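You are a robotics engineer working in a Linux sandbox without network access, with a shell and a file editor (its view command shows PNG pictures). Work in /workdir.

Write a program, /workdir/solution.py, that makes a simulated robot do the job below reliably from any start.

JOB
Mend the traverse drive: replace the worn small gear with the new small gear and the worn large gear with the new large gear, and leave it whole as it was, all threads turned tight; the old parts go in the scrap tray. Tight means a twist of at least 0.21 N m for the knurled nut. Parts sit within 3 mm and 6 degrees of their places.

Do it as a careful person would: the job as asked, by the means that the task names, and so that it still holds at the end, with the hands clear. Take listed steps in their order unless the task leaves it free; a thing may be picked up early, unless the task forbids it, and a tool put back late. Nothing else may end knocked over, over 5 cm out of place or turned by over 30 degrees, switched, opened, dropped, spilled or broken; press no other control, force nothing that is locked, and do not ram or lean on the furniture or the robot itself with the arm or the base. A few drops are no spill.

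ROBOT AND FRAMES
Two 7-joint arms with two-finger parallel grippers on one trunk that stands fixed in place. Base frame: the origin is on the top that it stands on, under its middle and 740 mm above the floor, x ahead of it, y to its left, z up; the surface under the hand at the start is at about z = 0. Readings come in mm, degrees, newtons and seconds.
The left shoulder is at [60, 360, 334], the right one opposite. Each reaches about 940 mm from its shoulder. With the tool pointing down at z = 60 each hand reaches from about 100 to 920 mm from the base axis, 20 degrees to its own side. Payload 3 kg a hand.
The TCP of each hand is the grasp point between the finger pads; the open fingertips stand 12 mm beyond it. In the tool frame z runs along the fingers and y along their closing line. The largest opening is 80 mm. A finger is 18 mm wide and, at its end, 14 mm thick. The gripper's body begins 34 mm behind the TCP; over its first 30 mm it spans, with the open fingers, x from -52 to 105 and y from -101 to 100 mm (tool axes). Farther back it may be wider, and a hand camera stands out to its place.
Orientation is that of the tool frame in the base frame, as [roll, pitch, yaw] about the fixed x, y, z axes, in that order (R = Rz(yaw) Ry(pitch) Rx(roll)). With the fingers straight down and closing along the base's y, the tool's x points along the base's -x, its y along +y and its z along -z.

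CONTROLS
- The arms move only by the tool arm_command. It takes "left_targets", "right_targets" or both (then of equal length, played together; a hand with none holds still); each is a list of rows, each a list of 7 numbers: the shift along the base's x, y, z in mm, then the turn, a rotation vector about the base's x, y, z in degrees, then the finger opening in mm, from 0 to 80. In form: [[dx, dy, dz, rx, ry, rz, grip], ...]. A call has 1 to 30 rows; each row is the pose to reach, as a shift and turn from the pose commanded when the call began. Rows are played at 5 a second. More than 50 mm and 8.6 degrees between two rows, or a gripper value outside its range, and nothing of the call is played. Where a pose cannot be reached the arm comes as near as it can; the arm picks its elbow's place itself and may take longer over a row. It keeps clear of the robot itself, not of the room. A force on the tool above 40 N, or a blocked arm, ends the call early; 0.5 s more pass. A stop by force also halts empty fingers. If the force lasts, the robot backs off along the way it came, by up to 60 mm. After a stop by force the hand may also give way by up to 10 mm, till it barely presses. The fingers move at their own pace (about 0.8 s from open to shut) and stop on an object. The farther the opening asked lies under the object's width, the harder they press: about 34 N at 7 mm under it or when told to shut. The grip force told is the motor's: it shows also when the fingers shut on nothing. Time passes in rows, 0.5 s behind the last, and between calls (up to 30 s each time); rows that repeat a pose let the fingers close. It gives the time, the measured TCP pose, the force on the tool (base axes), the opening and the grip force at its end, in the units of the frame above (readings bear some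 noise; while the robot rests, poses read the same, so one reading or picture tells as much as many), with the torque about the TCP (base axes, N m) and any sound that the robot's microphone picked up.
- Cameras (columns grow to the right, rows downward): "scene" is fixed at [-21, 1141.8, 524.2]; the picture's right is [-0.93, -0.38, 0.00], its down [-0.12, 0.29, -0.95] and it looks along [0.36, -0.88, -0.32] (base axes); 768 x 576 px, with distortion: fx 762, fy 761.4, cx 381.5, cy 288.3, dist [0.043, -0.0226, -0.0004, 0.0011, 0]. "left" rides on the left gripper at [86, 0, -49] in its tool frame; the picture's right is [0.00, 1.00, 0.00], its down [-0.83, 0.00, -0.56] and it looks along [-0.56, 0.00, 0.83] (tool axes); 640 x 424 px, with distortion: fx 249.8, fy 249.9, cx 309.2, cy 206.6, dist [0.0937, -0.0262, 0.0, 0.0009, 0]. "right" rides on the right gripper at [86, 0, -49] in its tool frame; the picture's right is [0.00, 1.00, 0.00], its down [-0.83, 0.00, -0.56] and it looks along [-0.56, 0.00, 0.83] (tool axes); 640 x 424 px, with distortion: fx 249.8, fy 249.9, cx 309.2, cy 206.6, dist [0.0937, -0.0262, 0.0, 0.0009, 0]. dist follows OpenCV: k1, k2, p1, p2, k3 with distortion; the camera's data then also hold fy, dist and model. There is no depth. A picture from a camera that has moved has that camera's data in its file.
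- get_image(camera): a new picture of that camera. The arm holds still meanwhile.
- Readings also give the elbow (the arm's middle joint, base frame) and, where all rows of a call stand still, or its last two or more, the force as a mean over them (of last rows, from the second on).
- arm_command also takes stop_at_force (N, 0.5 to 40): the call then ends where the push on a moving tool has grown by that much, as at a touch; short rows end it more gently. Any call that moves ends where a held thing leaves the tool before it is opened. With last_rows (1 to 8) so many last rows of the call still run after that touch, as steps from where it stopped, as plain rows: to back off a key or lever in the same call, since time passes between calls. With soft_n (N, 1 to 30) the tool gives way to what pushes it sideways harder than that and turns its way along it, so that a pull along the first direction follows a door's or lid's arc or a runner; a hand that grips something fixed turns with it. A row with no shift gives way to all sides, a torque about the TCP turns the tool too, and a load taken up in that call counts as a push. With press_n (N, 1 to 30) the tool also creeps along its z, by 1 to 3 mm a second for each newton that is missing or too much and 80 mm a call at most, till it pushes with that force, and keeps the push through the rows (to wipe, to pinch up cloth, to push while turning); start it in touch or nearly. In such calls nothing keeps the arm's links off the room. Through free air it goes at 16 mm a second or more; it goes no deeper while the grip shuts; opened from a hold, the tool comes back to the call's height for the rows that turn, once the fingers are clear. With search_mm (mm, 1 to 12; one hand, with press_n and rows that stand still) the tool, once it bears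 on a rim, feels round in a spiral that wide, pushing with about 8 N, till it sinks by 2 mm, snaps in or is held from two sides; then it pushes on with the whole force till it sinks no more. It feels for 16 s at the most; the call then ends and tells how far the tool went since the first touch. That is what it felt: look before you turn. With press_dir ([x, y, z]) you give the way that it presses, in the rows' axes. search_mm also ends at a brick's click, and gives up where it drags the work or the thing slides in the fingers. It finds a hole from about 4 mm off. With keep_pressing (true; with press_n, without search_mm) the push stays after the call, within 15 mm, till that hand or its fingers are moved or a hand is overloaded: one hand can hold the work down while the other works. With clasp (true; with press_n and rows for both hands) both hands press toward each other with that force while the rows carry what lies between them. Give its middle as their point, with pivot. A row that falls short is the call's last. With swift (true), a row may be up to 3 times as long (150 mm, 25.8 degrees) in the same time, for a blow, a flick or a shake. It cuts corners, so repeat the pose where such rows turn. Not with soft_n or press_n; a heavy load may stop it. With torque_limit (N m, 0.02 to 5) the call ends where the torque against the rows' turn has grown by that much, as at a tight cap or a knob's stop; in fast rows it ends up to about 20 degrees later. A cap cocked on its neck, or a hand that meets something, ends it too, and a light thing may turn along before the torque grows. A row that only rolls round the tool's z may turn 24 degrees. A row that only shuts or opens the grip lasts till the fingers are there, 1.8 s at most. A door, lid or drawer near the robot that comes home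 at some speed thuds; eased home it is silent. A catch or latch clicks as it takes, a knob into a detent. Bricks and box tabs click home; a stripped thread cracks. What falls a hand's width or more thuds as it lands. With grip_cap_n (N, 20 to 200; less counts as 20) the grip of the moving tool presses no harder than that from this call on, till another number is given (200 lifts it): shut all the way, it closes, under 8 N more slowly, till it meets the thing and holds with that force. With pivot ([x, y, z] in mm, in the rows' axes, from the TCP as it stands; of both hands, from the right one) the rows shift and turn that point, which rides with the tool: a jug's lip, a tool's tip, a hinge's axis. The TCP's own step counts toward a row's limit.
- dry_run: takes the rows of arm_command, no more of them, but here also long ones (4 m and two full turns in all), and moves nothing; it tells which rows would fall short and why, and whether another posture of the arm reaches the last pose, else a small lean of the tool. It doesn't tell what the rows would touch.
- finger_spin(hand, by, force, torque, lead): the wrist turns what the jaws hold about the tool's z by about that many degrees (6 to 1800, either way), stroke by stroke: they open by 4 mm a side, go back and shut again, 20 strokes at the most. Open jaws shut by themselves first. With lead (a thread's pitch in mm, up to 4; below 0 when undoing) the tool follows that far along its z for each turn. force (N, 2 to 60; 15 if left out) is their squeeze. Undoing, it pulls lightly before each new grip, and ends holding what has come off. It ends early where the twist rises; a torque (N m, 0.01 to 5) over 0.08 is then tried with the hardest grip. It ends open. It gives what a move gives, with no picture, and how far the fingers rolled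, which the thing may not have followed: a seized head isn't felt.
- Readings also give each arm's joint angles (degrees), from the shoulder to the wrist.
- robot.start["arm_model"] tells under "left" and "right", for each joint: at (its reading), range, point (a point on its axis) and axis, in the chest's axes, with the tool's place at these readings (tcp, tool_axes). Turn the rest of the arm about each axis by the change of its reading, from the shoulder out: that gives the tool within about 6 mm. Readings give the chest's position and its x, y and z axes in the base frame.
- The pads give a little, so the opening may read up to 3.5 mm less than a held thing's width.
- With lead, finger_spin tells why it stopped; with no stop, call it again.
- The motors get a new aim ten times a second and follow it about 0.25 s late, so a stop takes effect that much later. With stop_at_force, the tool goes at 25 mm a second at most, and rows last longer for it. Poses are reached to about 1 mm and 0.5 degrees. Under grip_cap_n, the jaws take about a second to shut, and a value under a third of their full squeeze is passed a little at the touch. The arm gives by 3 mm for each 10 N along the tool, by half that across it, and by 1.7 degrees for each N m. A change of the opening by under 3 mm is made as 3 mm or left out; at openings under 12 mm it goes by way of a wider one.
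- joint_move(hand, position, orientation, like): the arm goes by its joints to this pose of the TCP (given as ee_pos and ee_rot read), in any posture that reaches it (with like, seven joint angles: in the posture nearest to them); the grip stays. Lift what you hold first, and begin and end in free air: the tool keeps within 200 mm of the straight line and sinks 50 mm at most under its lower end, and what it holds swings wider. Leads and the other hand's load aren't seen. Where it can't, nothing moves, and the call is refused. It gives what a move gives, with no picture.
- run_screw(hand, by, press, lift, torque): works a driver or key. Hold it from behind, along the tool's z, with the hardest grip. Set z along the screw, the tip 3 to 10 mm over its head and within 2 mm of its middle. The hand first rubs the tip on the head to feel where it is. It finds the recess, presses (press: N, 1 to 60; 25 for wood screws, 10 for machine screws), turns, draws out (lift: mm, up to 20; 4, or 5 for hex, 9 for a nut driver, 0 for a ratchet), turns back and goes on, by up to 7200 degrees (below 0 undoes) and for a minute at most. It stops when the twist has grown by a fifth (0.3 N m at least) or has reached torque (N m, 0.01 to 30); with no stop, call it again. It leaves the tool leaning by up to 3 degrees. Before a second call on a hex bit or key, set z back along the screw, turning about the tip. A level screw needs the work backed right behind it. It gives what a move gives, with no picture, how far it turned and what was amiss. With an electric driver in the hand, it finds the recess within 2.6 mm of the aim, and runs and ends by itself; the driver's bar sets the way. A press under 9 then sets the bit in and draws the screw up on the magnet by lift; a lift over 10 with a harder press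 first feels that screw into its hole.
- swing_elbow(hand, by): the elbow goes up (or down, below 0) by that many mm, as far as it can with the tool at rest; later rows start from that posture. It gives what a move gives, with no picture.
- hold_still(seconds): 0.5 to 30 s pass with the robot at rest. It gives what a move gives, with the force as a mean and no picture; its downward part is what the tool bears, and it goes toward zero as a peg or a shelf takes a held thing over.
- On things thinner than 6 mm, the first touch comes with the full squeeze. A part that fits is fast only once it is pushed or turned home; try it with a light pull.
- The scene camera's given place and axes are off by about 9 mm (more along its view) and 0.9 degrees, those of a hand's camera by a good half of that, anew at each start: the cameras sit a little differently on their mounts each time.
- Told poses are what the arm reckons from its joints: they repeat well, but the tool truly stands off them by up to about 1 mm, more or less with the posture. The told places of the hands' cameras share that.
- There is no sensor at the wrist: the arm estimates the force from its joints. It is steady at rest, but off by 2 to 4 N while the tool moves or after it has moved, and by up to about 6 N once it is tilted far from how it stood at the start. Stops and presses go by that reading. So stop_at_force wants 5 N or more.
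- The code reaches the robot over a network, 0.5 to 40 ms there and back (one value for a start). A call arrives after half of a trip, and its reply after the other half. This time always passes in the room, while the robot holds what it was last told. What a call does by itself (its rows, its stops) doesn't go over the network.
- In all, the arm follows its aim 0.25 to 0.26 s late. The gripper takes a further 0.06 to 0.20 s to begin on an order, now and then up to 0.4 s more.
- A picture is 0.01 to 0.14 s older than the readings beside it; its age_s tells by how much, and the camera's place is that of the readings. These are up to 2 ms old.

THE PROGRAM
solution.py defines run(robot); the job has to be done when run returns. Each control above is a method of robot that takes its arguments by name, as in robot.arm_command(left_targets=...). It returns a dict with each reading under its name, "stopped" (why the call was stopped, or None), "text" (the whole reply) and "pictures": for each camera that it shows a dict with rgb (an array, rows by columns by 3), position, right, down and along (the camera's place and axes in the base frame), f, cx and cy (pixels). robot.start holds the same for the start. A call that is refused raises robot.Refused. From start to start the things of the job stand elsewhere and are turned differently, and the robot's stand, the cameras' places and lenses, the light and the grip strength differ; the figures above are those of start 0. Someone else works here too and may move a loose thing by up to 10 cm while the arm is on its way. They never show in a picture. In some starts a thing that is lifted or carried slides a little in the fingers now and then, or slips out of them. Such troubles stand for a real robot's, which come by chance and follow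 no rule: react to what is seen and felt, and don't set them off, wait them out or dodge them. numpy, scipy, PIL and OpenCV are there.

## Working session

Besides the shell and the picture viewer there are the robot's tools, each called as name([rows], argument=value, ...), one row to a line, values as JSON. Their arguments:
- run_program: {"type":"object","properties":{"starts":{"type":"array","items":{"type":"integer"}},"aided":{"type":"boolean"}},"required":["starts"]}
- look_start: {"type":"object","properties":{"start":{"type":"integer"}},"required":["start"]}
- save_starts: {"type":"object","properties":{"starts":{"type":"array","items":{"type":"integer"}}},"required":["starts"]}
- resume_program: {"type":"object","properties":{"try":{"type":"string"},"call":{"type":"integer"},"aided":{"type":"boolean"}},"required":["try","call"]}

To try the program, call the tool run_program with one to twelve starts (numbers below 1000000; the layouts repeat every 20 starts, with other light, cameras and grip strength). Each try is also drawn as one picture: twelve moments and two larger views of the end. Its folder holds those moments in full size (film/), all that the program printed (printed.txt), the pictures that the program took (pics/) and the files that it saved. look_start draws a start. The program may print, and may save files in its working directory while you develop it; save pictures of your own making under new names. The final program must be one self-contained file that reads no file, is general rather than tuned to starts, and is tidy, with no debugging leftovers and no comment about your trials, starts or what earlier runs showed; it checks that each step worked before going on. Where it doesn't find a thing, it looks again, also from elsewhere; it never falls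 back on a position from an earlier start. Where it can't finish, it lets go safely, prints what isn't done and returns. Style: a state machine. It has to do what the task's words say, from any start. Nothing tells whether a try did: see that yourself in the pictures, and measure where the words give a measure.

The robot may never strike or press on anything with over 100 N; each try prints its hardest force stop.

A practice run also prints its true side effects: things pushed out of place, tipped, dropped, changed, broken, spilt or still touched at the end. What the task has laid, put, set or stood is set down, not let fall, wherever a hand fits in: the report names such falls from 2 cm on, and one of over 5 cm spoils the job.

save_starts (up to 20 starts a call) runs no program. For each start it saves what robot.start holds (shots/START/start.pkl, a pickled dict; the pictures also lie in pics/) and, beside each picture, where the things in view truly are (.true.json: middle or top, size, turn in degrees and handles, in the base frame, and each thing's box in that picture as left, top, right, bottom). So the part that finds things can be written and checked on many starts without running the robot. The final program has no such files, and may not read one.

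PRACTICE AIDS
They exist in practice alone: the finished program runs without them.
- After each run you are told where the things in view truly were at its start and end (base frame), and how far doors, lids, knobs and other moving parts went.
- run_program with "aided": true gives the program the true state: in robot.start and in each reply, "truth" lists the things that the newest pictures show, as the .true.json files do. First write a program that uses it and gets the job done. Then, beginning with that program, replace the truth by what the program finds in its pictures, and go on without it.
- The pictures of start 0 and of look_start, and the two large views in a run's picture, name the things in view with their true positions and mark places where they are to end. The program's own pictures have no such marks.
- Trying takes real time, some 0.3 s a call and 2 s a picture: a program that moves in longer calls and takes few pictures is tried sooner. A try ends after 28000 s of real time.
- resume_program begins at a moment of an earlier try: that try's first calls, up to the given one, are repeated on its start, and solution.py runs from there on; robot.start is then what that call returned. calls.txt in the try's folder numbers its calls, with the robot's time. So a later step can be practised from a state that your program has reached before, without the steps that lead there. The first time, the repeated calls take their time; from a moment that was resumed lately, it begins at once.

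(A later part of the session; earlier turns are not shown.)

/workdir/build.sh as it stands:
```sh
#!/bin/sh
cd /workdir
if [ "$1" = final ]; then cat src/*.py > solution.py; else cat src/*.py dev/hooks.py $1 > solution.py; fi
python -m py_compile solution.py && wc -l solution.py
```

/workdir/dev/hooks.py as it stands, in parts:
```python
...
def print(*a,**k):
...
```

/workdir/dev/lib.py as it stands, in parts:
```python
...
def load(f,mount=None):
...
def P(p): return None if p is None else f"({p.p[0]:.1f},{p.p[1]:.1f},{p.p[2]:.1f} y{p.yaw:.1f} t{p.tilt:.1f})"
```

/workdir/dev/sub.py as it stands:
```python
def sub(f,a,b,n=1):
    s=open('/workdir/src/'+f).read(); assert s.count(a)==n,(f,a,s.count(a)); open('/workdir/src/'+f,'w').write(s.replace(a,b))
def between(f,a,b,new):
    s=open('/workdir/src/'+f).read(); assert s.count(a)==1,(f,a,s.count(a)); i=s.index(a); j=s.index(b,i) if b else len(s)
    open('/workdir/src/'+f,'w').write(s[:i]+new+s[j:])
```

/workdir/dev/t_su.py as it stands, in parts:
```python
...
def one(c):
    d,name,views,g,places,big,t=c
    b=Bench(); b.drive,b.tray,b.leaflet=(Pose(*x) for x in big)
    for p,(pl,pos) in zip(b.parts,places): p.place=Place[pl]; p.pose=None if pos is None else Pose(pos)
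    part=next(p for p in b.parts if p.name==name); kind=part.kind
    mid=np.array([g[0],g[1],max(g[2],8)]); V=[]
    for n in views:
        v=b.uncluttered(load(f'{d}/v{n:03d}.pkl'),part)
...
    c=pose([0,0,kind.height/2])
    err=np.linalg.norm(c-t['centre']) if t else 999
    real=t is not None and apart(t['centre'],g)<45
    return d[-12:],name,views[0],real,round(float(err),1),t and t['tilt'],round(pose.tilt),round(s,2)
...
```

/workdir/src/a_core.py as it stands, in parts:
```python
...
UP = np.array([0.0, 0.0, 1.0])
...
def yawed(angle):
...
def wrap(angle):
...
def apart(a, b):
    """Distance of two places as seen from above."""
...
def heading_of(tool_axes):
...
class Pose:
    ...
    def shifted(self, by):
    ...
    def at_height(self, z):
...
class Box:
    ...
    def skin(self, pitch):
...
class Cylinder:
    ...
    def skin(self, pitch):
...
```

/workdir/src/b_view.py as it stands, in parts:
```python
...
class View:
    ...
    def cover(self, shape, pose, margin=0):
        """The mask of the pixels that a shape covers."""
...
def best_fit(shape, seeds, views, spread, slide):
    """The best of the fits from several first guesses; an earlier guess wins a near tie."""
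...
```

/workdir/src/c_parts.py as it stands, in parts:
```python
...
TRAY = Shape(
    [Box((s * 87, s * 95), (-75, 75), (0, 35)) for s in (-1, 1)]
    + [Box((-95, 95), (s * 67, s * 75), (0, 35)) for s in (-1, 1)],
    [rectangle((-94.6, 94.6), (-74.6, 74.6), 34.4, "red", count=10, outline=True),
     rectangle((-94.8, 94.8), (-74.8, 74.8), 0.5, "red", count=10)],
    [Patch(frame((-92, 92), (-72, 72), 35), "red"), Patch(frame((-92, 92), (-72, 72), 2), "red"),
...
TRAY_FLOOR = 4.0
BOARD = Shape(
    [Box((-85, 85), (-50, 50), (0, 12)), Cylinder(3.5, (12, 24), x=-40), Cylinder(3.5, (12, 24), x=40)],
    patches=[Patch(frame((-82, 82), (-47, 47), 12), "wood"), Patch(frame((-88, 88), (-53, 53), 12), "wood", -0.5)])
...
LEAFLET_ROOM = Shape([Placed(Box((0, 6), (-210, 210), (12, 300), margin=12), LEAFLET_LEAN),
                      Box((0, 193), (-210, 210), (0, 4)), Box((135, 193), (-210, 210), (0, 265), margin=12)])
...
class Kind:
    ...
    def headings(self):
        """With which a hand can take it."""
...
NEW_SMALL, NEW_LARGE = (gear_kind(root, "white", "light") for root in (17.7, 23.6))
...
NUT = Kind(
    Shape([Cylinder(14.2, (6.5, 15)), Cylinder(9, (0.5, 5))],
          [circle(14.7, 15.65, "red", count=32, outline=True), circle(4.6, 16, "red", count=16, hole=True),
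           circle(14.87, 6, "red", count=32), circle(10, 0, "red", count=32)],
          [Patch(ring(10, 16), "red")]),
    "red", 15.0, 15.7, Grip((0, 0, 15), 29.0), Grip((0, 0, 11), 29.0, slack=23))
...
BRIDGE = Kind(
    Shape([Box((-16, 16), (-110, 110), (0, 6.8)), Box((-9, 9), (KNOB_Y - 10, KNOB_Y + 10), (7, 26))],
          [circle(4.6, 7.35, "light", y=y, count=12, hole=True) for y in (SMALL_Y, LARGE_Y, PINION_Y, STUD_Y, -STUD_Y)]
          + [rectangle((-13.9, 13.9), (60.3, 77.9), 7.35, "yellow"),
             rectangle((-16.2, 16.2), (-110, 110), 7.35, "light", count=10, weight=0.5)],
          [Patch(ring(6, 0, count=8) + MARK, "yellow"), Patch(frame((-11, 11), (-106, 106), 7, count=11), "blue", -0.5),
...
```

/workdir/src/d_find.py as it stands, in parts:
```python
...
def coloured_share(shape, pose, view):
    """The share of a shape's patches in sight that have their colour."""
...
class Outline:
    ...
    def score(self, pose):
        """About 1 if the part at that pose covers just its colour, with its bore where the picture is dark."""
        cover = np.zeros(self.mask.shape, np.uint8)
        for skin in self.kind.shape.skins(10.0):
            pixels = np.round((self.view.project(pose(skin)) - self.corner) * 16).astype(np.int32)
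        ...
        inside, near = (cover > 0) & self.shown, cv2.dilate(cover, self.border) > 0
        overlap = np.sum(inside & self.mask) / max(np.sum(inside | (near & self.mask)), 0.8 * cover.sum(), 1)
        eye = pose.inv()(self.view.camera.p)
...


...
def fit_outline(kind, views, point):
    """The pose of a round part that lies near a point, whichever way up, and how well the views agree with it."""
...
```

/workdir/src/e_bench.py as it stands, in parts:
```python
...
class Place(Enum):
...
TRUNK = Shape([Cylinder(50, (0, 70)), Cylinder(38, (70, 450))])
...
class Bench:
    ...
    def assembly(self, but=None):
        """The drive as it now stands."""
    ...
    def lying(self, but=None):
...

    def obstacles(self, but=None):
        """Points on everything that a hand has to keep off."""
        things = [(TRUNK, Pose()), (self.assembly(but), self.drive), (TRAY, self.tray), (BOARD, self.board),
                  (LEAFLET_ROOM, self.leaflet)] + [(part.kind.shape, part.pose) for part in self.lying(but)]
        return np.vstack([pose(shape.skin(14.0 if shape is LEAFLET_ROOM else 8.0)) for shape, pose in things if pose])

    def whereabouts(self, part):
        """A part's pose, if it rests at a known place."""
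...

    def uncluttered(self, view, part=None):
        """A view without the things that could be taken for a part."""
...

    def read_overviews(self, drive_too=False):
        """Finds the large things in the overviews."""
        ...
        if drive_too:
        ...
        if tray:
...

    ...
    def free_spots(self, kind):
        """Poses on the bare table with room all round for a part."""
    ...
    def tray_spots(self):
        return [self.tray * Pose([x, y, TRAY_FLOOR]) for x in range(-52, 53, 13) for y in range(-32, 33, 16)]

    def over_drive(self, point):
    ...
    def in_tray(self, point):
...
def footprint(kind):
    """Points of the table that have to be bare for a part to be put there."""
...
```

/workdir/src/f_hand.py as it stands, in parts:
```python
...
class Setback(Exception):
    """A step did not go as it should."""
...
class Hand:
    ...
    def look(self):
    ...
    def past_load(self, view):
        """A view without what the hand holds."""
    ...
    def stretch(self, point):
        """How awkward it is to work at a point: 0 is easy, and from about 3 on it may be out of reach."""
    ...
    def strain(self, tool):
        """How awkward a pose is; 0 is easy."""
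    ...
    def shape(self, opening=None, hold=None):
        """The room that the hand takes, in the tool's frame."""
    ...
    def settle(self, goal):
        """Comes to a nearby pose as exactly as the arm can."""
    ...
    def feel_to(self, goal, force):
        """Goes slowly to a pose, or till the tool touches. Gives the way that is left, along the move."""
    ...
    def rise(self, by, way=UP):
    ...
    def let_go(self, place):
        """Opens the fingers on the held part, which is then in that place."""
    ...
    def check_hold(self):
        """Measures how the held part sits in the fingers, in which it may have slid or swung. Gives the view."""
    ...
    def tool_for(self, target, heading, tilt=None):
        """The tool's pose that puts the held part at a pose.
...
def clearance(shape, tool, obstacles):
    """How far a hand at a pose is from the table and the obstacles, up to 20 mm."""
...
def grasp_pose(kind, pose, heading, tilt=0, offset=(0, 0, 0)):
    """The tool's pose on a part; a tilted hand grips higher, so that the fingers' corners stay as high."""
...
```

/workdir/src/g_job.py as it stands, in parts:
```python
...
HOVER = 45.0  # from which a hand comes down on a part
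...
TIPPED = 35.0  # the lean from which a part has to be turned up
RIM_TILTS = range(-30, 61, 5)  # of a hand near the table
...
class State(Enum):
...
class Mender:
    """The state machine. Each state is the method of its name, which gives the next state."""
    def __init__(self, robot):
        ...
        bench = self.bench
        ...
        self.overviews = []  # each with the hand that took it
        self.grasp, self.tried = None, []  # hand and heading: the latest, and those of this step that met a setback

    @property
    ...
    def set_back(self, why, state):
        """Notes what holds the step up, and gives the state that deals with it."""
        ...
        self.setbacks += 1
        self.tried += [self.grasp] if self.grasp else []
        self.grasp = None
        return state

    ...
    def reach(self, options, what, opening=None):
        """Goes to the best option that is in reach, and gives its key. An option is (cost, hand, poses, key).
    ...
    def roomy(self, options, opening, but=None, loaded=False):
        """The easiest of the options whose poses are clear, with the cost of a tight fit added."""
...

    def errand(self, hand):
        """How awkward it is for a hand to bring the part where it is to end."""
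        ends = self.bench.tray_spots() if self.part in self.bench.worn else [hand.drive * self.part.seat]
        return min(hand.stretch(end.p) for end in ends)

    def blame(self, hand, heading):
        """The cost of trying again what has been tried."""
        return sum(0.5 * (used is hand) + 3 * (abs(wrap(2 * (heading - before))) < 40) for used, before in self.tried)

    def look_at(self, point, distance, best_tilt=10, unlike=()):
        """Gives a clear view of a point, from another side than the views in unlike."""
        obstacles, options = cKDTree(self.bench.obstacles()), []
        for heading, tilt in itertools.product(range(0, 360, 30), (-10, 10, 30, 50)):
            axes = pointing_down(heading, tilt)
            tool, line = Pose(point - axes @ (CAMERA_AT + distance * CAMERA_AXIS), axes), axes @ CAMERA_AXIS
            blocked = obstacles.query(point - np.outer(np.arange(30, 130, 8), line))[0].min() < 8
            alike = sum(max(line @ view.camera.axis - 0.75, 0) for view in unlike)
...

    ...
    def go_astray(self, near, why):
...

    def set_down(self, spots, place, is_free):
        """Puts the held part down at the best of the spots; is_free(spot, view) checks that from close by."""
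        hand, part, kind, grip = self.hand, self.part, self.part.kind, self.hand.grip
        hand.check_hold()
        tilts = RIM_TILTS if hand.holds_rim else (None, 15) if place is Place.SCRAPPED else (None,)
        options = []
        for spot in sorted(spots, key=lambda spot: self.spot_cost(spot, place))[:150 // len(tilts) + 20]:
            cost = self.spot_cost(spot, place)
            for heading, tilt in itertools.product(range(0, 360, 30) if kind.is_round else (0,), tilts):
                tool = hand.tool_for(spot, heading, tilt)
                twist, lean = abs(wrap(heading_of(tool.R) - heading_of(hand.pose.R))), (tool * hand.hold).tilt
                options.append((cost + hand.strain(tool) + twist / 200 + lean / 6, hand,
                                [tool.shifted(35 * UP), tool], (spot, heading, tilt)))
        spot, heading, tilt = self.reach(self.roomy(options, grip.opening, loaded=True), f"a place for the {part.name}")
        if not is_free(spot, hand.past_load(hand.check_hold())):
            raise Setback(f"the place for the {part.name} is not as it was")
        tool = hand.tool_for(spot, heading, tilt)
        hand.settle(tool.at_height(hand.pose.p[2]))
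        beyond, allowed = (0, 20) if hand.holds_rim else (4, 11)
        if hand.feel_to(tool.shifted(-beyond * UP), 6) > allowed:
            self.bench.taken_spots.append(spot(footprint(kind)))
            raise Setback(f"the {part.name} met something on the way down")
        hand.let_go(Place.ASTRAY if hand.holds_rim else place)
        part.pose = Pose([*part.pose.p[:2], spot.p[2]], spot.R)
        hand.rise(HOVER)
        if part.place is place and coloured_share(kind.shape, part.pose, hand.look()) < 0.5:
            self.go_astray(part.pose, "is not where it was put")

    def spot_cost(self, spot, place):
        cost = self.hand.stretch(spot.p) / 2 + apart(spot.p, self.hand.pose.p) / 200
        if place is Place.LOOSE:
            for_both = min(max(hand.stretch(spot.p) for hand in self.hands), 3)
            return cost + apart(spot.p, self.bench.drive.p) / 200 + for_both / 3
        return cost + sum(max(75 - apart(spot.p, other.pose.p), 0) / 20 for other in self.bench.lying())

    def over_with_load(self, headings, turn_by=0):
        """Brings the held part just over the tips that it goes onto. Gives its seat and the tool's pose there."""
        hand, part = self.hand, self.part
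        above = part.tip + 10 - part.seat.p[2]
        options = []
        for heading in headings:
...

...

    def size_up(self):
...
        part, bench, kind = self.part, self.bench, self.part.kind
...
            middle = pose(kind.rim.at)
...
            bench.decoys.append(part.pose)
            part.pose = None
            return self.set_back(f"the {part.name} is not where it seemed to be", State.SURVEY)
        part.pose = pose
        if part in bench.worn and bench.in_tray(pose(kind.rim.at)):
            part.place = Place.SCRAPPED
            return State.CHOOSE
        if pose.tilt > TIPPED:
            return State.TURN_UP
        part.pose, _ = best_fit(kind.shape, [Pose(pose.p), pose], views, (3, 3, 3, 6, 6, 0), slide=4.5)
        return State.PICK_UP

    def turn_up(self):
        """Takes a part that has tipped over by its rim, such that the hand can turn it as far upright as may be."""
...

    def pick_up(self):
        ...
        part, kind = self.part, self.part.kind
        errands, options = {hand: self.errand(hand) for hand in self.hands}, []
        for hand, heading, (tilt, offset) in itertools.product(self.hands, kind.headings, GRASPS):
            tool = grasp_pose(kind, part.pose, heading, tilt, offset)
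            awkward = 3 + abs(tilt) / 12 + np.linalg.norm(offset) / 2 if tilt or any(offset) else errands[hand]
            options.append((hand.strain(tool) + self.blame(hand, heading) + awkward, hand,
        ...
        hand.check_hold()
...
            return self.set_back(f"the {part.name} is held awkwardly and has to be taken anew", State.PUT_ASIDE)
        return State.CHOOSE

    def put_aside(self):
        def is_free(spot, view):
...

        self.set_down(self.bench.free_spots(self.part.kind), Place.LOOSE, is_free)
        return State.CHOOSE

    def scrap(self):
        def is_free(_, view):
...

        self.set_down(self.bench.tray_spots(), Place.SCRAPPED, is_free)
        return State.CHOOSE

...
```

```bash
cd /workdir && cat > /tmp/ed.py <<'E'
exec(open('/workdir/dev/sub.py').read())
sub('d_find.py','0.55 * cover.sum()','0.8 * cover.sum()')
between('e_bench.py','    def unobscured(','    def read_overviews(','')
between('e_bench.py','    def things(self','    def whereabouts(','''    def obstacles(self, but=None):
        """Points on everything that a hand has to keep off."""
        things = [(TRUNK, Pose()), (self.assembly(but), self.drive), (TRAY, self.tray), (BOARD, self.board),
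                  (LEAFLET_ROOM, self.leaflet)] + [(part.kind.shape, part.pose) for part in self.lying(but)]
        return np.vstack([pose(shape.skin(14.0 if shape is LEAFLET_ROOM else 8.0)) for shape, pose in things if pose])

''')
between('g_job.py','    def size_up(self):','    def turn_up(self):','''    def size_up(self):
        """Sees from three sides how a round part lies that has fallen; a view in which it is hidden is left out."""
        part, bench, kind = self.part, self.bench, self.part.kind
        pose, looks, views = part.pose, [], []
        while len(views) < 3 and len(looks) - len(views) < 3:
            middle = pose(kind.rim.at)
            looks.append(bench.uncluttered(self.look_at(middle, 160, unlike=looks), part))
            fitted, score = fit_outline(kind, views + looks[-1:], middle)
            if score > 0.68:
                pose, views = fitted, views + looks[-1:]
        if len(views) < 2:
            bench.decoys.append(part.pose)
            part.pose = None
            return self.set_back(f"the {part.name} is not where it seemed to be", State.SURVEY)
        part.pose = pose
        if part in bench.worn and bench.in_tray(pose(kind.rim.at)):
            part.place = Place.SCRAPPED
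            return State.CHOOSE
        if pose.tilt > TIPPED:
            return State.TURN_UP
        part.pose, _ = best_fit(kind.shape, [Pose(pose.p), pose], views, (3, 3, 3, 6, 6, 0), slide=4.5)
        return State.PICK_UP

''')
E
python /tmp/ed.py && ./build.sh && python - <<'E'
s=open('/workdir/dev/t_su.py').read()
a=s.index("        if hasattr"); b=s.index("    c=pose(")
s=s[:a]+'''        f,sc=fit_outline(kind,V+[v],mid)
        if sc>0.68: V.append(v); pose,s=f,sc; mid=pose(kind.rim.at)
    if len(V)<2: pose,s=f,0.0
'''+s[b:]
open('/workdir/dev/t_su.py','w').write(s)
E
python dev/t_su.py /tmp/r1.pkl | grep -v "1.0[0-9]$"
```

```text
1894 solution.py
115 real 110 good 96 good&accepted 96
/023_start80 new small gear 48 False 279.6 0 178 0.96
024_start102 worn small gear 37 True 10.7 0 93 0.76
/024_start90 worn small gear 45 True 10.2 0 96 0.75
/024_start90 worn small gear 60 True 10.6 0 102 0.74
/024_start90 worn small gear 105 True 10.8 0 105 0.76
/024_start90 worn small gear 115 True 10.1 0 76 0.74
025_start104 worn small gear 56 True 17.7 96 90 0.0
025_start104 worn small gear 83 True 21.9 96 91 0.0
025_start104 worn small gear 99 True 22.3 96 134 0.0
025_start104 worn small gear 116 True 22.1 96 45 0.0
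025_start104 worn small gear 131 True 7.5 96 63 0.0
025_start104 worn small gear 145 True 15.3 96 93 0.0
025_start104 worn small gear 161 True 22.4 96 114 0.0
025_start111 nut at the far end 107 False 282.7 0 173 0.0
025_start111 nut at the far end 116 False 999.0 None 178 0.99
```

```bash
cd /workdir && cat > /tmp/ed.py <<'E'
exec(open('/workdir/dev/sub.py').read())
sub('g_job.py','''        self.tried += [self.grasp] if self.grasp else []
        self.grasp = None
''','''        if self.grasp:
            hand, heading = self.grasp
            self.tried.append((hand, [] if hand.part else [heading]))
        self.grasp = None
''')
sub('g_job.py','''        self.grasp, self.tried = None, []  # hand and heading: the latest, and those of this step that met a setback
''','''        self.grasp = None  # the hand and the heading with which the part was last approached
        self.tried = []  # for this step's setbacks: the hand, and the heading if it did not get hold of the part
''')
between('g_job.py','    def errand(self','    def look_at(','''    def errand(self, hand):
        """How awkward it is for a hand to bring the part where it is to end."""
        ends = self.bench.tray_spots() if self.part in self.bench.worn else [hand.drive * self.part.seat]
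        return min(hand.stretch(end.p) for end in ends)

    def handicaps(self):
        """For each hand, how much worse than the other it is placed for that."""
        errands = {hand: self.errand(hand) for hand in self.hands}
        return {hand: min(errand - min(errands.values()), 4) for hand, errand in errands.items()}

    def blame(self, hand, heading):
        """The cost of trying again what has been tried."""
        return sum(0.5 * (used is hand) + sum(3 for before in failed if abs(wrap(2 * (heading - before))) < 40)
                   for used, failed in self.tried)

''')
sub('g_job.py','''        errands, options = {hand: self.errand(hand) for hand in self.hands}, []
''','''        handicaps, options = self.handicaps(), []
''')
sub('g_job.py','else errands[hand]','else handicaps[hand]')
sub('g_job.py','''        if (tilt or any(offset)) and part not in self.bench.worn:
''','''        if (tilt or any(offset)) and part not in self.bench.worn:
            self.bench.taken_spots.append(pose(footprint(kind)))
''')
between('g_job.py','    def set_down(self','    def over_with_load(','''    def set_down(self, spots, place, is_free):
        """Puts the held part down at the best of the spots, each given with its cost.

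        is_free(spot, view) checks the spot from close by.
        """
        hand, part, kind, grip = self.hand, self.part, self.part.kind, self.hand.grip
        hand.check_hold()
        tilts = RIM_TILTS if hand.holds_rim else (None, 15) if place is Place.SCRAPPED else (None,)
        hover, beyond, allowed = (55, 0, 50) if hand.holds_rim else (35, 4, 11)  # a part may swing in a rim grip
        options = []
        for (cost, spot), heading, tilt in itertools.product(spots, range(0, 360, 30) if kind.is_round else (0,), tilts):
            tool = hand.tool_for(spot, heading, tilt)
            twist, lean = abs(wrap(heading_of(tool.R) - heading_of(hand.pose.R))), (tool * hand.hold).tilt
            options.append((cost + hand.strain(tool) + twist / 200 + lean / 6, hand,
                            [tool.shifted(hover * UP), tool], (spot, heading, tilt)))
        spot, heading, tilt = self.reach(self.roomy(options, grip.opening, loaded=True), f"a place for the {part.name}")
        if not is_free(spot, hand.past_load(hand.check_hold())):
            raise Setback(f"the place for the {part.name} is not as it was")
        tool = hand.tool_for(spot, heading, tilt)
        hand.settle(tool.at_height(hand.pose.p[2]))
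        if hand.feel_to(tool.shifted(-beyond * UP), 6) > allowed:
            self.bench.taken_spots.append(spot(footprint(kind)))
            raise Setback(f"the {part.name} met something on the way down")
        hand.let_go(Place.ASTRAY if hand.holds_rim else place)
        part.pose = Pose([*part.pose.p[:2], spot.p[2]], spot.R)
        hand.rise(HOVER)
        if part.place is place and coloured_share(kind.shape, part.pose, hand.look()) < 0.5:
            self.go_astray(part.pose, "is not where it was put")

    def carry_cost(self, spot):
        return self.hand.stretch(spot.p) / 2 + apart(spot.p, self.hand.pose.p) / 200

    def parking_spots(self):
        """Free spots for the held part, each with its cost; best are those where it can be taken from straight above."""
        bench, kind, handicaps = self.bench, self.part.kind, self.handicaps()
        shape = self.hand.shape(kind.grip.opening)
        obstacles = np.vstack([bench.obstacles(), *((bench.drive * part.seat)(part.kind.shape.skin(8.0))
                                                    for part in bench.parts)])

        def cost(spot):
            for_both = min(max(hand.stretch(spot.p) for hand in self.hands), 3)
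            return self.carry_cost(spot) + apart(spot.p, bench.drive.p) / 200 + for_both / 3

        def is_handy(tool):
            return (any(hand.strain(tool) + handicaps[hand] < 2 for hand in self.hands)
                    and all(clearance(shape, tool.shifted(z * UP), obstacles) > 2.5 for z in (0, HOVER)))

        spacing, count = (50, 20) if self.hand.holds_rim else (0, 100)
        spots, handy = [], 0
        for spot in sorted(bench.free_spots(kind), key=cost):
            if handy < count and len(spots) < 3 * count and all(apart(spot.p, kept.p) >= spacing for _, kept in spots):
                good = any(is_handy(grasp_pose(kind, spot, heading)) for heading in kind.headings)
                spots.append((cost(spot) + 3 * (not good), spot))
                handy += good
        return spots

''')
sub('g_job.py','self.set_down(self.bench.free_spots(self.part.kind), Place.LOOSE, is_free)','self.set_down(self.parking_spots(), Place.LOOSE, is_free)')
sub('g_job.py','''        self.set_down(self.bench.tray_spots(), Place.SCRAPPED, is_free)
''','''        def crowding(spot):
            return sum(max(75 - apart(spot.p, other.pose.p), 0) / 20 for other in self.bench.lying())

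        spots = [(self.carry_cost(spot) + crowding(spot), spot) for spot in self.bench.tray_spots()]
        self.set_down(spots, Place.SCRAPPED, is_free)
''')
E
python /tmp/ed.py && ./build.sh; awk 'length>120{print FILENAME":"FNR": "length}' src/*.py; grep -n "spot_cost" src/*.py
```

```text
1929 solution.py
src/g_job.py:241: 121
src/g_job.py:264: 121
```

```bash
cd /workdir && cat > /tmp/ed.py <<'E'
exec(open('/workdir/dev/sub.py').read())
sub('g_job.py','''        options = []
        for (cost, spot), heading, tilt in itertools.product(spots, range(0, 360, 30) if kind.is_round else (0,), tilts):
''','''        options = []
        for (cost, spot), heading, tilt in itertools.product(spots, kind.headings[::2], tilts):
''')
sub('g_job.py','Free spots for the held part, each with its cost; best are those where it can be taken from straight above.','Free spots for the held part, each with its cost; best are those where it is easy to take again.')
sub('g_job.py','return min(hand.stretch(end.p) for end in ends)','return min((hand.stretch(end.p) for end in ends), default=0.0)')
sub('e_bench.py','''        return [self.tray * Pose([x, y, TRAY_FLOOR]) for x in range(-52, 53, 13) for y in range(-32, 33, 16)]
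''','''        places = itertools.product(range(-52, 53, 13), range(-32, 33, 16), [TRAY_FLOOR])
        return [self.tray * Pose(place) for place in places if self.tray]
''')
E
python /tmp/ed.py && ./build.sh && cat > /tmp/t.py <<'E'
exec(open('/workdir/dev/lib.py').read())
d='runs/025_start113'
m=Mender.__new__(Mender); b=m.bench=Bench(); b.drive=Pose([270.9,-30,0]); b.leaflet=Pose([443.9,-183.6,0],yawed(1)); b.tray=Pose([321,-370,0]); b.board=Pose([319,250,0])
b.overviews=[load(f'{d}/v{n:03d}.pkl') for n in range(1,6)]
v=load(f'{d}/v072.pkl'); m.hands=[Hand(None,s,v.rec) for s in ('left','right')]; m.hand=h=m.hands[0]
for x in m.hands: x.drive=b.drive
for part,grip in ((b.nuts[1],NUT.grip),(b.nuts[1],NUT.rim),(b.bridge,BRIDGE.grip),(b.new[1],NEW_LARGE.grip)):
    m.steps=[(part,Place.MOUNTED)]; old=part.place; part.place=Place.HELD; h.part,h.grip=part,grip
    t=time.time(); s=m.parking_spots(); print(part.name,len(s),'%.1fs'%(time.time()-t),[(round(c,1),P(p)) for c,p in sorted(s,key=lambda e:e[0])[:4]]); part.place=old
E
python /tmp/t.py | sed 's/np.float64//g'
```

```text
1930 solution.py
nut at the pinion's end 118 3.9s [(1.0, '(380.0,60.0,0.0 y0.0 t0.0)'), (1.2, '(400.0,80.0,0.0 y0.0 t0.0)'), (1.6, '(380.0,-140.0,0.0 y0.0 t0.0)'), (1.7, '(380.0,140.0,0.0 y0.0 t0.0)')]
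nut at the pinion's end 25 1.0s [(1.2, '(400.0,80.0,0.0 y0.0 t0.0)'), (1.7, '(380.0,140.0,0.0 y0.0 t0.0)'), (1.8, '(380.0,-160.0,0.0 y0.0 t0.0)'), (2.3, '(320.0,140.0,0.0 y0.0 t0.0)')]
bridge 127 1.3s [(2.4, '(160.0,0.0,0.0 y180.0 t0.0)'), (2.4, '(160.0,-20.0,0.0 y0.0 t0.0)'), (2.4, '(160.0,-40.0,0.0 y0.0 t0.0)'), (2.6, '(160.0,-60.0,0.0 y0.0 t0.0)')]
new large gear 108 1.1s [(2.2, '(500.0,120.0,0.0 y0.0 t0.0)'), (2.3, '(520.0,120.0,0.0 y0.0 t0.0)'), (2.4, '(160.0,0.0,0.0 y0.0 t0.0)'), (2.4, '(160.0,-20.0,0.0 y0.0 t0.0)')]
```

run_program(starts=[115,116,117,118,119,120,121,122,123,128,129,130], aided=true)

```text
start 115: the program ran to its end; ended at 1297 s after 442 calls; force stops 0; side effects: none; picture: runs/026_start115/film.png
truly, at the start (base frame, mm): brass pinion middle [270.0, 66.0, 30.0], turned -90.0 degrees; small gear middle [256.0, 316.0, 24.0], turned 121.0 degrees; large gear middle [178.0, 121.0, 12.0], turned 42.0 degrees; shaft bridge middle [270.0, 20.0, 57.0], turned -90.0 degrees; knurled nut middle [270.0, 114.0, 59.0], turned -90.0 degrees; knurled nut middle [270.0, -74.0, 59.0], turned -90.0 degrees; worn small gear middle [270.0, 32.0, 30.0], turned -90.0 degrees; worn large gear middle [270.0, -14.0, 30.0], turned -90.0 degrees; scrap tray top [320.0, -320.0, 4.0], turned -90.0 degrees; leaflet middle [662.0, 71.0, 133.0], turned -92.0 degrees; scrap tray middle [320.0, -320.0, 18.0], turned -90.0 degrees
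truly, at the end (base frame, mm): brass pinion middle [270.0, 66.0, 30.0], turned -122.0 degrees; small gear middle [270.0, 32.0, 30.0], turned -178.0 degrees; large gear middle [270.0, -14.0, 30.0], turned -47.0 degrees; shaft bridge middle [271.0, 20.0, 57.0], turned -90.0 degrees; knurled nut middle [270.0, -74.0, 59.0], turned -63.0 degrees; worn small gear middle [333.0, -288.0, 16.0], turned -70.0 degrees; worn large gear middle [359.0, -337.0, 16.0], turned -86.0 degrees; scrap tray top [320.0, -320.0, 4.0], turned -90.0 degrees
Held up: the new small gear is held awkwardly and has to be taken anew.
The drive is mended.

start 116: the program ran to its end; ended at 1326 s after 446 calls; force stops 0; side effects: none; picture: runs/026_start116/film.png
truly, at the start (base frame, mm): small gear middle [460.0, 116.0, 12.0], turned -146.0 degrees; large gear middle [397.0, 454.0, 18.0], turned -105.0 degrees; shaft bridge middle [320.0, 70.0, 57.0], turned -90.0 degrees; knurled nut middle [320.0, 164.0, 59.0], turned -90.0 degrees; knurled nut middle [320.0, -24.0, 59.0], turned -90.0 degrees; worn small gear middle [320.0, 82.0, 30.0], turned -90.0 degrees; worn large gear middle [320.0, 35.0, 30.0], turned -90.0 degrees; scrap tray top [370.0, -270.0, 4.0], turned -90.0 degrees; leaflet middle [667.0, 31.0, 133.0], turned -70.0 degrees; spares board middle [405.0, 380.0, 12.0], turned -82.0 degrees; scrap tray middle [370.0, -270.0, 18.0], turned -90.0 degrees
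truly, at the end (base frame, mm): small gear middle [320.0, 82.0, 30.0], turned -120.0 degrees; large gear middle [320.0, 35.0, 30.0], turned -121.0 degrees; shaft bridge middle [320.0, 70.0, 57.0], turned -90.0 degrees; knurled nut middle [320.0, 164.0, 60.0], turned 15.0 degrees; knurled nut middle [320.0, -24.0, 59.0], turned -97.0 degrees; worn small gear middle [409.0, -239.0, 16.0], turned -73.0 degrees; worn large gear middle [409.0, -302.0, 16.0], turned -89.0 degrees; scrap tray top [370.0, -270.0, 4.0], turned -90.0 degrees
Held up: the nut at the far end slipped out of the fingers.
The drive is mended.

start 117: the program ran to its end; ended at 1257 s after 413 calls; force stops 0; side effects: none; picture: runs/026_start117/film.png
truly, at the start (base frame, mm): brass pinion middle [270.0, -34.0, 30.0], turned -90.0 degrees; small gear middle [186.0, 19.0, 12.0], turned 157.0 degrees; large gear middle [176.0, 181.0, 12.0], turned -92.0 degrees; shaft bridge middle [270.0, -80.0, 57.0], turned -90.0 degrees; knurled nut middle [270.0, 14.0, 59.0], turned -90.0 degrees; knurled nut middle [270.0, -174.0, 59.0], turned -90.0 degrees; worn small gear middle [270.0, -68.0, 30.0], turned -90.0 degrees; worn large gear middle [270.0, -114.0, 30.0], turned -90.0 degrees; scrap tray top [320.0, -420.0, 4.0], turned -90.0 degrees; leaflet middle [640.0, 37.0, 133.0], turned -83.0 degrees; scrap tray middle [320.0, -420.0, 18.0], turned -90.0 degrees
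truly, at the end (base frame, mm): brass pinion middle [270.0, -34.0, 30.0], turned -87.0 degrees; small gear middle [270.0, -68.0, 30.0], turned -111.0 degrees; large gear middle [270.0, -115.0, 30.0], turned -62.0 degrees; shaft bridge middle [270.0, -80.0, 57.0], turned -90.0 degrees; knurled nut middle [270.0, 14.0, 60.0], turned -177.0 degrees; knurled nut middle [270.0, -174.0, 59.0], turned -143.0 degrees; worn small gear middle [374.0, -436.0, 16.0], turned -47.0 degrees; worn large gear middle [360.0, -388.0, 16.0], turned -89.0 degrees; scrap tray top [320.0, -420.0, 4.0], turned -90.0 degrees; scrap tray middle [320.0, -420.0, 18.0], turned -90.0 degrees
The drive is mended.

start 118: the program ran to its end; ended at 1339 s after 443 calls; force stops 0; side effects: none; picture: runs/026_start118/film.png
truly, at the start (base frame, mm): small gear middle [421.0, 388.0, 24.0], turned -157.0 degrees; large gear middle [229.0, 299.0, 12.0], turned 72.0 degrees; shaft bridge middle [320.0, 70.0, 57.0], turned -90.0 degrees; knurled nut middle [320.0, 164.0, 59.0], turned -90.0 degrees; knurled nut middle [320.0, -24.0, 59.0], turned -90.0 degrees; worn small gear middle [320.0, 82.0, 30.0], turned -90.0 degrees; worn large gear middle [320.0, 35.0, 30.0], turned -90.0 degrees; scrap tray top [370.0, -270.0, 4.0], turned -90.0 degrees; leaflet middle [661.0, 40.0, 133.0], turned -69.0 degrees; spares board middle [396.0, 366.0, 12.0], turned -110.0 degrees; scrap tray middle [370.0, -270.0, 18.0], turned -90.0 degrees
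truly, at the end (base frame, mm): small gear middle [320.0, 82.0, 30.0], turned -169.0 degrees; large gear middle [320.0, 36.0, 30.0], turned -18.0 degrees; shaft bridge middle [320.0, 70.0, 57.0], turned -90.0 degrees; knurled nut middle [320.0, 164.0, 60.0], turned -52.0 degrees; knurled nut middle [320.0, -24.0, 59.0], turned 39.0 degrees; worn small gear middle [410.0, -238.0, 16.0], turned -68.0 degrees; worn large gear middle [408.0, -302.0, 16.0], turned -93.0 degrees; scrap tray top [370.0, -270.0, 4.0], turned -90.0 degrees
Held up: the new large gear is held awkwardly and has to be taken anew.
The drive is mended.

start 119: the program ran to its end; ended at 1270 s after 416 calls; force stops 0; side effects: none; picture: runs/026_start119/film.png
truly, at the start (base frame, mm): brass pinion middle [320.0, 16.0, 30.0], turned -90.0 degrees; small gear middle [248.0, 86.0, 12.0], turned -125.0 degrees; large gear middle [347.0, 333.0, 24.0], turned -71.0 degrees; shaft bridge middle [320.0, -30.0, 57.0], turned -90.0 degrees; knurled nut middle [320.0, 64.0, 59.0], turned -90.0 degrees; knurled nut middle [320.0, -124.0, 59.0], turned -90.0 degrees; worn small gear middle [320.0, -18.0, 30.0], turned -90.0 degrees; worn large gear middle [320.0, -65.0, 30.0], turned -90.0 degrees; leaflet middle [694.0, -101.0, 133.0], turned -89.0 degrees; scrap tray middle [370.0, -370.0, 18.0], turned -90.0 degrees; spares board middle [331.0, 298.0, 12.0], turned -89.0 degrees
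truly, at the end (base frame, mm): brass pinion middle [320.0, 16.0, 30.0], turned -102.0 degrees; small gear middle [320.0, -18.0, 30.0], turned -12.0 degrees; large gear middle [320.0, -64.0, 30.0], turned -37.0 degrees; shaft bridge middle [320.0, -30.0, 57.0], turned -90.0 degrees; knurled nut middle [320.0, 64.0, 60.0], turned 10.0 degrees; knurled nut middle [320.0, -124.0, 59.0], turned 128.0 degrees; worn small gear middle [422.0, -354.0, 16.0], turned -51.0 degrees; worn large gear middle [396.0, -402.0, 16.0], turned -88.0 degrees; scrap tray top [370.0, -370.0, 4.0], turned -90.0 degrees
The drive is mended.

start 120: the program ran to its end; ended at 1482 s after 521 calls; force stops 0; side effects: none; picture: runs/026_start120/film.png
truly, at the start (base frame, mm): brass pinion middle [270.0, 116.0, 30.0], turned -90.0 degrees; small gear middle [376.0, 230.0, 12.0], turned 133.0 degrees; large gear middle [364.0, 324.0, 24.0], turned 175.0 degrees; shaft bridge middle [270.0, 70.0, 57.0], turned -90.0 degrees; knurled nut middle [270.0, 164.0, 59.0], turned -90.0 degrees; knurled nut middle [270.0, -24.0, 59.0], turned -90.0 degrees; worn small gear middle [270.0, 82.0, 30.0], turned -90.0 degrees; worn large gear middle [270.0, 35.0, 30.0], turned -90.0 degrees; leaflet middle [619.0, -70.0, 133.0], turned -105.0 degrees; spares board middle [280.0, 330.0, 12.0], turned -103.0 degrees; scrap tray middle [320.0, -270.0, 18.0], turned -90.0 degrees
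truly, at the end (base frame, mm): brass pinion middle [270.0, 116.0, 30.0], turned -81.0 degrees; small gear middle [270.0, 82.0, 30.0], turned 139.0 degrees; large gear middle [270.0, 35.0, 30.0], turned 176.0 degrees; shaft bridge middle [270.0, 70.0, 57.0], turned -90.0 degrees; knurled nut middle [270.0, 164.0, 60.0], turned -46.0 degrees; knurled nut middle [270.0, -24.0, 59.0], turned -23.0 degrees; worn small gear middle [373.0, -253.0, 16.0], turned -51.0 degrees; worn large gear middle [294.0, -237.0, 16.0], turned -98.0 degrees; scrap tray top [320.0, -270.0, 4.0], turned -90.0 degrees; dished disc middle [320.0, -997.0, 25.0], turned -90.0 degrees
Held up: the nut at the far end slipped out of the fingers.
Held up: the nut at the far end is not on its seat.
Held up: the new large gear slipped out of the fingers.
The drive is mended.

start 121: the program ran to its end; ended at 1400 s after 580 calls; force stops 0; side effects: none; picture: runs/026_start121/film.png
truly, at the start (base frame, mm): brass pinion middle [220.0, 116.0, 30.0], turned -90.0 degrees; small gear middle [342.0, 283.0, 12.0], turned -32.0 degrees; large gear middle [126.0, 193.0, 12.0], turned 8.0 degrees; shaft bridge middle [220.0, 70.0, 57.0], turned -90.0 degrees; knurled nut middle [220.0, 164.0, 59.0], turned -90.0 degrees; knurled nut middle [220.0, -24.0, 59.0], turned -90.0 degrees; worn small gear middle [220.0, 82.0, 30.0], turned -90.0 degrees; worn large gear middle [220.0, 35.0, 30.0], turned -90.0 degrees; scrap tray top [270.0, -270.0, 4.0], turned -90.0 degrees; leaflet middle [547.0, 34.0, 133.0], turned -99.0 degrees; spares board middle [349.0, 370.0, 12.0], turned -68.0 degrees
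truly, at the end (base frame, mm): brass pinion middle [220.0, 116.0, 30.0], turned -116.0 degrees; small gear middle [220.0, 82.0, 30.0], turned -20.0 degrees; large gear middle [220.0, 36.0, 30.0], turned 66.0 degrees; shaft bridge middle [220.0, 70.0, 57.0], turned -90.0 degrees; knurled nut middle [220.0, 164.0, 60.0], turned -29.0 degrees; knurled nut middle [220.0, -24.0, 59.0], turned 60.0 degrees; worn small gear middle [296.0, -238.0, 16.0], turned -74.0 degrees; worn large gear middle [322.0, -286.0, 16.0], turned -58.0 degrees; scrap tray top [270.0, -270.0, 4.0], turned -90.0 degrees; dished disc middle [270.0, -997.0, 25.0], turned -90.0 degrees
Held up: no hand reaches the seat of the new large gear.
The drive is mended.

start 122: the program ran to its end; ended at 1346 s after 412 calls; force stops 0; side effects: none; picture: runs/026_start122/film.png
truly, at the start (base frame, mm): brass pinion middle [270.0, 16.0, 30.0], turned -90.0 degrees; small gear middle [357.0, -59.0, 12.0], turned -141.0 degrees; shaft bridge middle [270.0, -30.0, 57.0], turned -90.0 degrees; knurled nut middle [270.0, 64.0, 59.0], turned -90.0 degrees; knurled nut middle [270.0, -124.0, 59.0], turned -90.0 degrees; worn small gear middle [270.0, -18.0, 30.0], turned -90.0 degrees; worn large gear middle [270.0, -65.0, 30.0], turned -90.0 degrees; leaflet middle [552.0, -92.0, 133.0], turned -93.0 degrees; scrap tray middle [320.0, -370.0, 18.0], turned -90.0 degrees
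truly, at the end (base frame, mm): brass pinion middle [270.0, 16.0, 30.0], turned -113.0 degrees; small gear middle [270.0, -18.0, 30.0], turned 139.0 degrees; large gear middle [270.0, -65.0, 30.0], turned -112.0 degrees; shaft bridge middle [269.0, -30.0, 57.0], turned -90.0 degrees; knurled nut middle [270.0, 64.0, 60.0], turned -162.0 degrees; knurled nut middle [270.0, -124.0, 59.0], turned -26.0 degrees; worn small gear middle [373.0, -355.0, 16.0], turned -52.0 degrees; worn large gear middle [346.0, -403.0, 16.0], turned -91.0 degrees; scrap tray top [320.0, -370.0, 4.0], turned -90.0 degrees
The drive is mended.

start 123: the program ran to its end; ended at 1370 s after 460 calls; force stops 0; side effects: none; picture: runs/026_start123/film.png
truly, at the start (base frame, mm): brass pinion middle [220.0, 66.0, 30.0], turned -90.0 degrees; large gear middle [256.0, 260.0, 12.0], turned 73.0 degrees; shaft bridge middle [220.0, 20.0, 57.0], turned -90.0 degrees; knurled nut middle [220.0, 114.0, 59.0], turned -90.0 degrees; knurled nut middle [220.0, -74.0, 59.0], turned -90.0 degrees; worn small gear middle [220.0, 32.0, 30.0], turned -90.0 degrees; worn large gear middle [220.0, -15.0, 30.0], turned -90.0 degrees; scrap tray top [270.0, -320.0, 4.0], turned -90.0 degrees; leaflet middle [489.0, -79.0, 133.0], turned -87.0 degrees; spares board middle [384.0, 283.0, 12.0], turned -53.0 degrees
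truly, at the end (base frame, mm): brass pinion middle [220.0, 66.0, 30.0], turned -104.0 degrees; small gear middle [220.0, 32.0, 30.0], turned -101.0 degrees; large gear middle [220.0, -14.0, 30.0], turned 142.0 degrees; shaft bridge middle [219.0, 20.0, 57.0], turned -90.0 degrees; knurled nut middle [220.0, 114.0, 60.0], turned -132.0 degrees; knurled nut middle [220.0, -74.0, 59.0], turned -125.0 degrees; worn small gear middle [309.0, -288.0, 16.0], turned -96.0 degrees; worn large gear middle [323.0, -336.0, 16.0], turned -158.0 degrees; scrap tray top [270.0, -320.0, 4.0], turned -90.0 degrees
Held up: the new small gear is held awkwardly and has to be taken anew.
The drive is mended.

start 128: the program ran to its end; ended at 1455 s after 484 calls; force stops 0; side effects: none; picture: runs/026_start128/film.png
truly, at the start (base frame, mm): brass pinion middle [220.0, -34.0, 30.0], turned -90.0 degrees; small gear middle [141.0, 177.0, 12.0], turned -33.0 degrees; large gear middle [266.0, 225.0, 24.0], turned 100.0 degrees; shaft bridge middle [220.0, -80.0, 57.0], turned -90.0 degrees; knurled nut middle [220.0, 14.0, 59.0], turned -90.0 degrees; knurled nut middle [220.0, -174.0, 59.0], turned -90.0 degrees; worn small gear middle [220.0, -68.0, 30.0], turned -90.0 degrees; worn large gear middle [220.0, -115.0, 30.0], turned -90.0 degrees; scrap tray top [270.0, -420.0, 4.0], turned -90.0 degrees; leaflet middle [515.0, -67.0, 133.0], turned -89.0 degrees; scrap tray middle [270.0, -420.0, 18.0], turned -90.0 degrees; spares board middle [277.0, 198.0, 12.0], turned -85.0 degrees
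truly, at the end (base frame, mm): brass pinion middle [220.0, -34.0, 30.0], turned -110.0 degrees; small gear middle [220.0, -68.0, 30.0], turned 11.0 degrees; large gear middle [220.0, -114.0, 30.0], turned -96.0 degrees; shaft bridge middle [220.0, -81.0, 57.0], turned -90.0 degrees; knurled nut middle [220.0, 14.0, 60.0], turned 108.0 degrees; knurled nut middle [220.0, -174.0, 59.0], turned 75.0 degrees; worn small gear middle [322.0, -404.0, 16.0], turned -156.0 degrees; worn large gear middle [312.0, -453.0, 16.0], turned 157.0 degrees; scrap tray top [271.0, -420.0, 4.0], turned -90.0 degrees; scrap tray middle [271.0, -420.0, 18.0], turned -90.0 degrees
The drive is mended.

start 129: the program ran to its end; ended at 1382 s after 505 calls; force stops 1, the hardest at 40 N; side effects: none; picture: runs/026_start129/film.png
truly, at the start (base frame, mm): small gear middle [190.0, 388.0, 12.0], turned -120.0 degrees; large gear middle [405.0, 191.0, 12.0], turned 147.0 degrees; shaft bridge middle [320.0, 70.0, 57.0], turned -90.0 degrees; knurled nut middle [320.0, 164.0, 59.0], turned -90.0 degrees; knurled nut middle [320.0, -24.0, 59.0], turned -90.0 degrees; worn small gear middle [320.0, 82.0, 30.0], turned -90.0 degrees; worn large gear middle [320.0, 35.0, 30.0], turned -90.0 degrees; scrap tray top [370.0, -270.0, 4.0], turned -90.0 degrees; leaflet middle [615.0, 83.0, 133.0], turned -78.0 degrees; spares board middle [261.0, 322.0, 12.0], turned -84.0 degrees
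truly, at the end (base frame, mm): large gear middle [320.0, 36.0, 30.0], turned 52.0 degrees; shaft bridge middle [320.0, 70.0, 57.0], turned -90.0 degrees; worn small gear middle [410.0, -238.0, 16.0], turned -73.0 degrees; worn large gear middle [410.0, -302.0, 16.0], turned -93.0 degrees; scrap tray top [370.0, -270.0, 4.0], turned -90.0 degrees
Held up: the nut at the far end slipped out of the fingers.
Held up: the nut at the far end has tipped over.
Held up: the new small gear is held awkwardly and has to be taken anew.
The drive is mended.

start 130: the program ran to its end; ended at 1416 s after 441 calls; force stops 0; side effects: none; picture: runs/026_start130/film.png
truly, at the start (base frame, mm): brass pinion middle [220.0, 66.0, 30.0], turned -90.0 degrees; small gear middle [350.0, 158.0, 12.0], turned -54.0 degrees; shaft bridge middle [220.0, 20.0, 57.0], turned -90.0 degrees; knurled nut middle [220.0, 114.0, 59.0], turned -90.0 degrees; knurled nut middle [220.0, -74.0, 59.0], turned -90.0 degrees; worn small gear middle [220.0, 32.0, 30.0], turned -90.0 degrees; worn large gear middle [220.0, -15.0, 30.0], turned -90.0 degrees; scrap tray top [270.0, -320.0, 4.0], turned -90.0 degrees; leaflet middle [584.0, -24.0, 133.0], turned -86.0 degrees; scrap tray middle [270.0, -320.0, 18.0], turned -90.0 degrees; spares board middle [270.0, 300.0, 12.0], turned -90.0 degrees
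truly, at the end (base frame, mm): brass pinion middle [220.0, 66.0, 30.0], turned -125.0 degrees; small gear middle [220.0, 32.0, 30.0], turned -33.0 degrees; large gear middle [220.0, -14.0, 30.0], turned -36.0 degrees; shaft bridge middle [220.0, 19.0, 57.0], turned -91.0 degrees; knurled nut middle [220.0, 114.0, 60.0], turned 16.0 degrees; knurled nut middle [220.0, -74.0, 59.0], turned -146.0 degrees; worn small gear middle [310.0, -288.0, 16.0], turned -98.0 degrees; worn large gear middle [322.0, -336.0, 16.0], turned -129.0 degrees; scrap tray top [270.0, -320.0, 4.0], turned -90.0 degrees
The drive is mended.
```

```bash
cd /workdir && cp -r src old/src_026; for d in runs/01[568]_* runs/026_*; do grep -H -B2 "slipped out" $d/log.txt | grep -v "dry short" | cut -c6-215; done | head -60
```

```text
016_start47/log.txt-[835 c417] STATE START_NUT nut at the pinion's end
016_start47/log.txt-[840 c419]    arm_co r 30  (220.2,99.8,57.2 h-40.9 t0.6) F [0.1, -1.9, 0.6] w 21.8 q [29, 27, 36, 136, -39, 26, -39] stopped in row 21 (right hand): the held thing left the tool; the command
016_start47/log.txt:[840 c419] PRINT Held up: the nut at the pinion's end slipped out of the fingers.
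016_start55/log.txt-[1011 c404] STATE START_NUT nut at the far end
016_start55/log.txt-[1014 c406]    arm_co l 30  (400.5,-20.6,56.7 h57.4 t0.4) F [-0.8, 1.3, 0.2] w 22.3 q [49, 23, 0, 134, 0, 21, -74] stopped in row 12 (left hand): the held thing left the tool; the commanded 
016_start55/log.txt:[1014 c406] PRINT Held up: the nut at the far end slipped out of the fingers.
018_start54/log.txt-[802 c309] STATE START_NUT nut at the pinion's end
018_start54/log.txt-[804 c311]    arm_co r 7  (342.5,102.2,83.6 h-2.7 t0.6) F [0.8, -0.5, 0.8] w 22.2 q [52, 23, 5, 128, -5, 27, -114] stopped in row 6 (right hand): the held thing left the tool; the commanded 
018_start54/log.txt:[804 c311] PRINT Held up: the nut at the pinion's end slipped out of the fingers.
018_start68/log.txt-[725 c166]   best v29 (-0.2,-11.6,21.8 h0.1 t0.5) d [-0.18, 0.34, -0.36] r [0.0, 0.1, 0.0] s 0.90
018_start68/log.txt-[727 c168]    arm_co l 30  (219.9,-92.2,213.0 h0.1 t0.3) F [2.4, -1.6, -1.3] w 11.9 q [-34, 5, 105, 139, -8, 41, -103] stopped in row 4 (left hand): the held thing left the tool; the command
018_start68/log.txt:[727 c168] PRINT Held up: the bridge slipped out of the fingers.

018_start68/log.txt-[884 c343] STATE SEAT new small gear
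018_start68/log.txt-[886 c345]    arm_co r 14  (189.6,26.3,99.8 h-77.2 t1.3) F [1.4, 0.1, -0.4] w 12.2 q [40, 6, 29, 155, -8, 17, -25] stopped in row 8 (right hand): the held thing left the tool; the commanded 
018_start68/log.txt:[886 c345] PRINT Held up: the new small gear slipped out of the fingers.
026_start116/log.txt-[1079 c370] STATE START_NUT nut at the far end
026_start116/log.txt-[1081 c372]    arm_co r 10  (391.9,7.2,100.4 h-25.1 t0.4) F [1.2, -1.1, 0.5] w 22.2 q [14, 18, 30, 138, -20, 27, -92] stopped in row 5 (right hand): the held thing left the tool; the comman
026_start116/log.txt:[1081 c372] PRINT Held up: the nut at the far end slipped out of the fingers.
026_start120/log.txt-[291 c81]    arm_co l 2  (269.9,-23.9,78.7 h258.7 t0.1) F [1.3, 0.2, -1.9] w 28.1 q [121, 23, -52, 145, 45, 26, 107]
026_start120/log.txt-[292 c82]    arm_co l 6  (269.6,-23.7,103.7 h258.7 t0.1) F [0.2, 1.2, 0.7] w 22.4 q [130, 21, -62, 146, 41, 29, 110] stopped in row 6 (left hand): the held thing left the tool; the commande
026_start120/log.txt:[292 c82] PRINT Held up: the nut at the far end slipped out of the fingers.

026_start120/log.txt-[801 c301]    arm_co r 2  (363.9,324.7,37.4 h225.1 t0.2) F [-2.2, -1.8, -1.2] w 19.1 q [-89, -66, 142, 69, 42, 57, 2]
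026_start120/log.txt-[802 c302]    arm_co r 6  (363.9,324.5,66.9 h225.1 t0.2) F [0.6, 0.5, 0.1] w 10.2 q [-92, -61, 147, 71, 34, 57, 5] stopped in row 6 (right hand): the held thing left the tool; the commanded
026_start120/log.txt:[802 c302] PRINT Held up: the new large gear slipped out of the fingers.
026_start129/log.txt-[294 c83]   best v17 (-0.1,-0.1,14.9 h263.9 t0.3) d [0.12, 0.53, -0.05] r [-0.0, -0.4, 0.0] s 0.70
026_start129/log.txt-[308 c85]    arm_co l 30  (394.4,8.3,69.8 h68.7 t0.6) F [-0.9, 0.1, -0.3] w 22.4 q [66, 20, -17, 139, 14, 21, -75] stopped in row 27 (left hand): the held thing left the tool; the commanded
026_start129/log.txt:[308 c85] PRINT Held up: the nut at the far end slipped out of the fingers.
```

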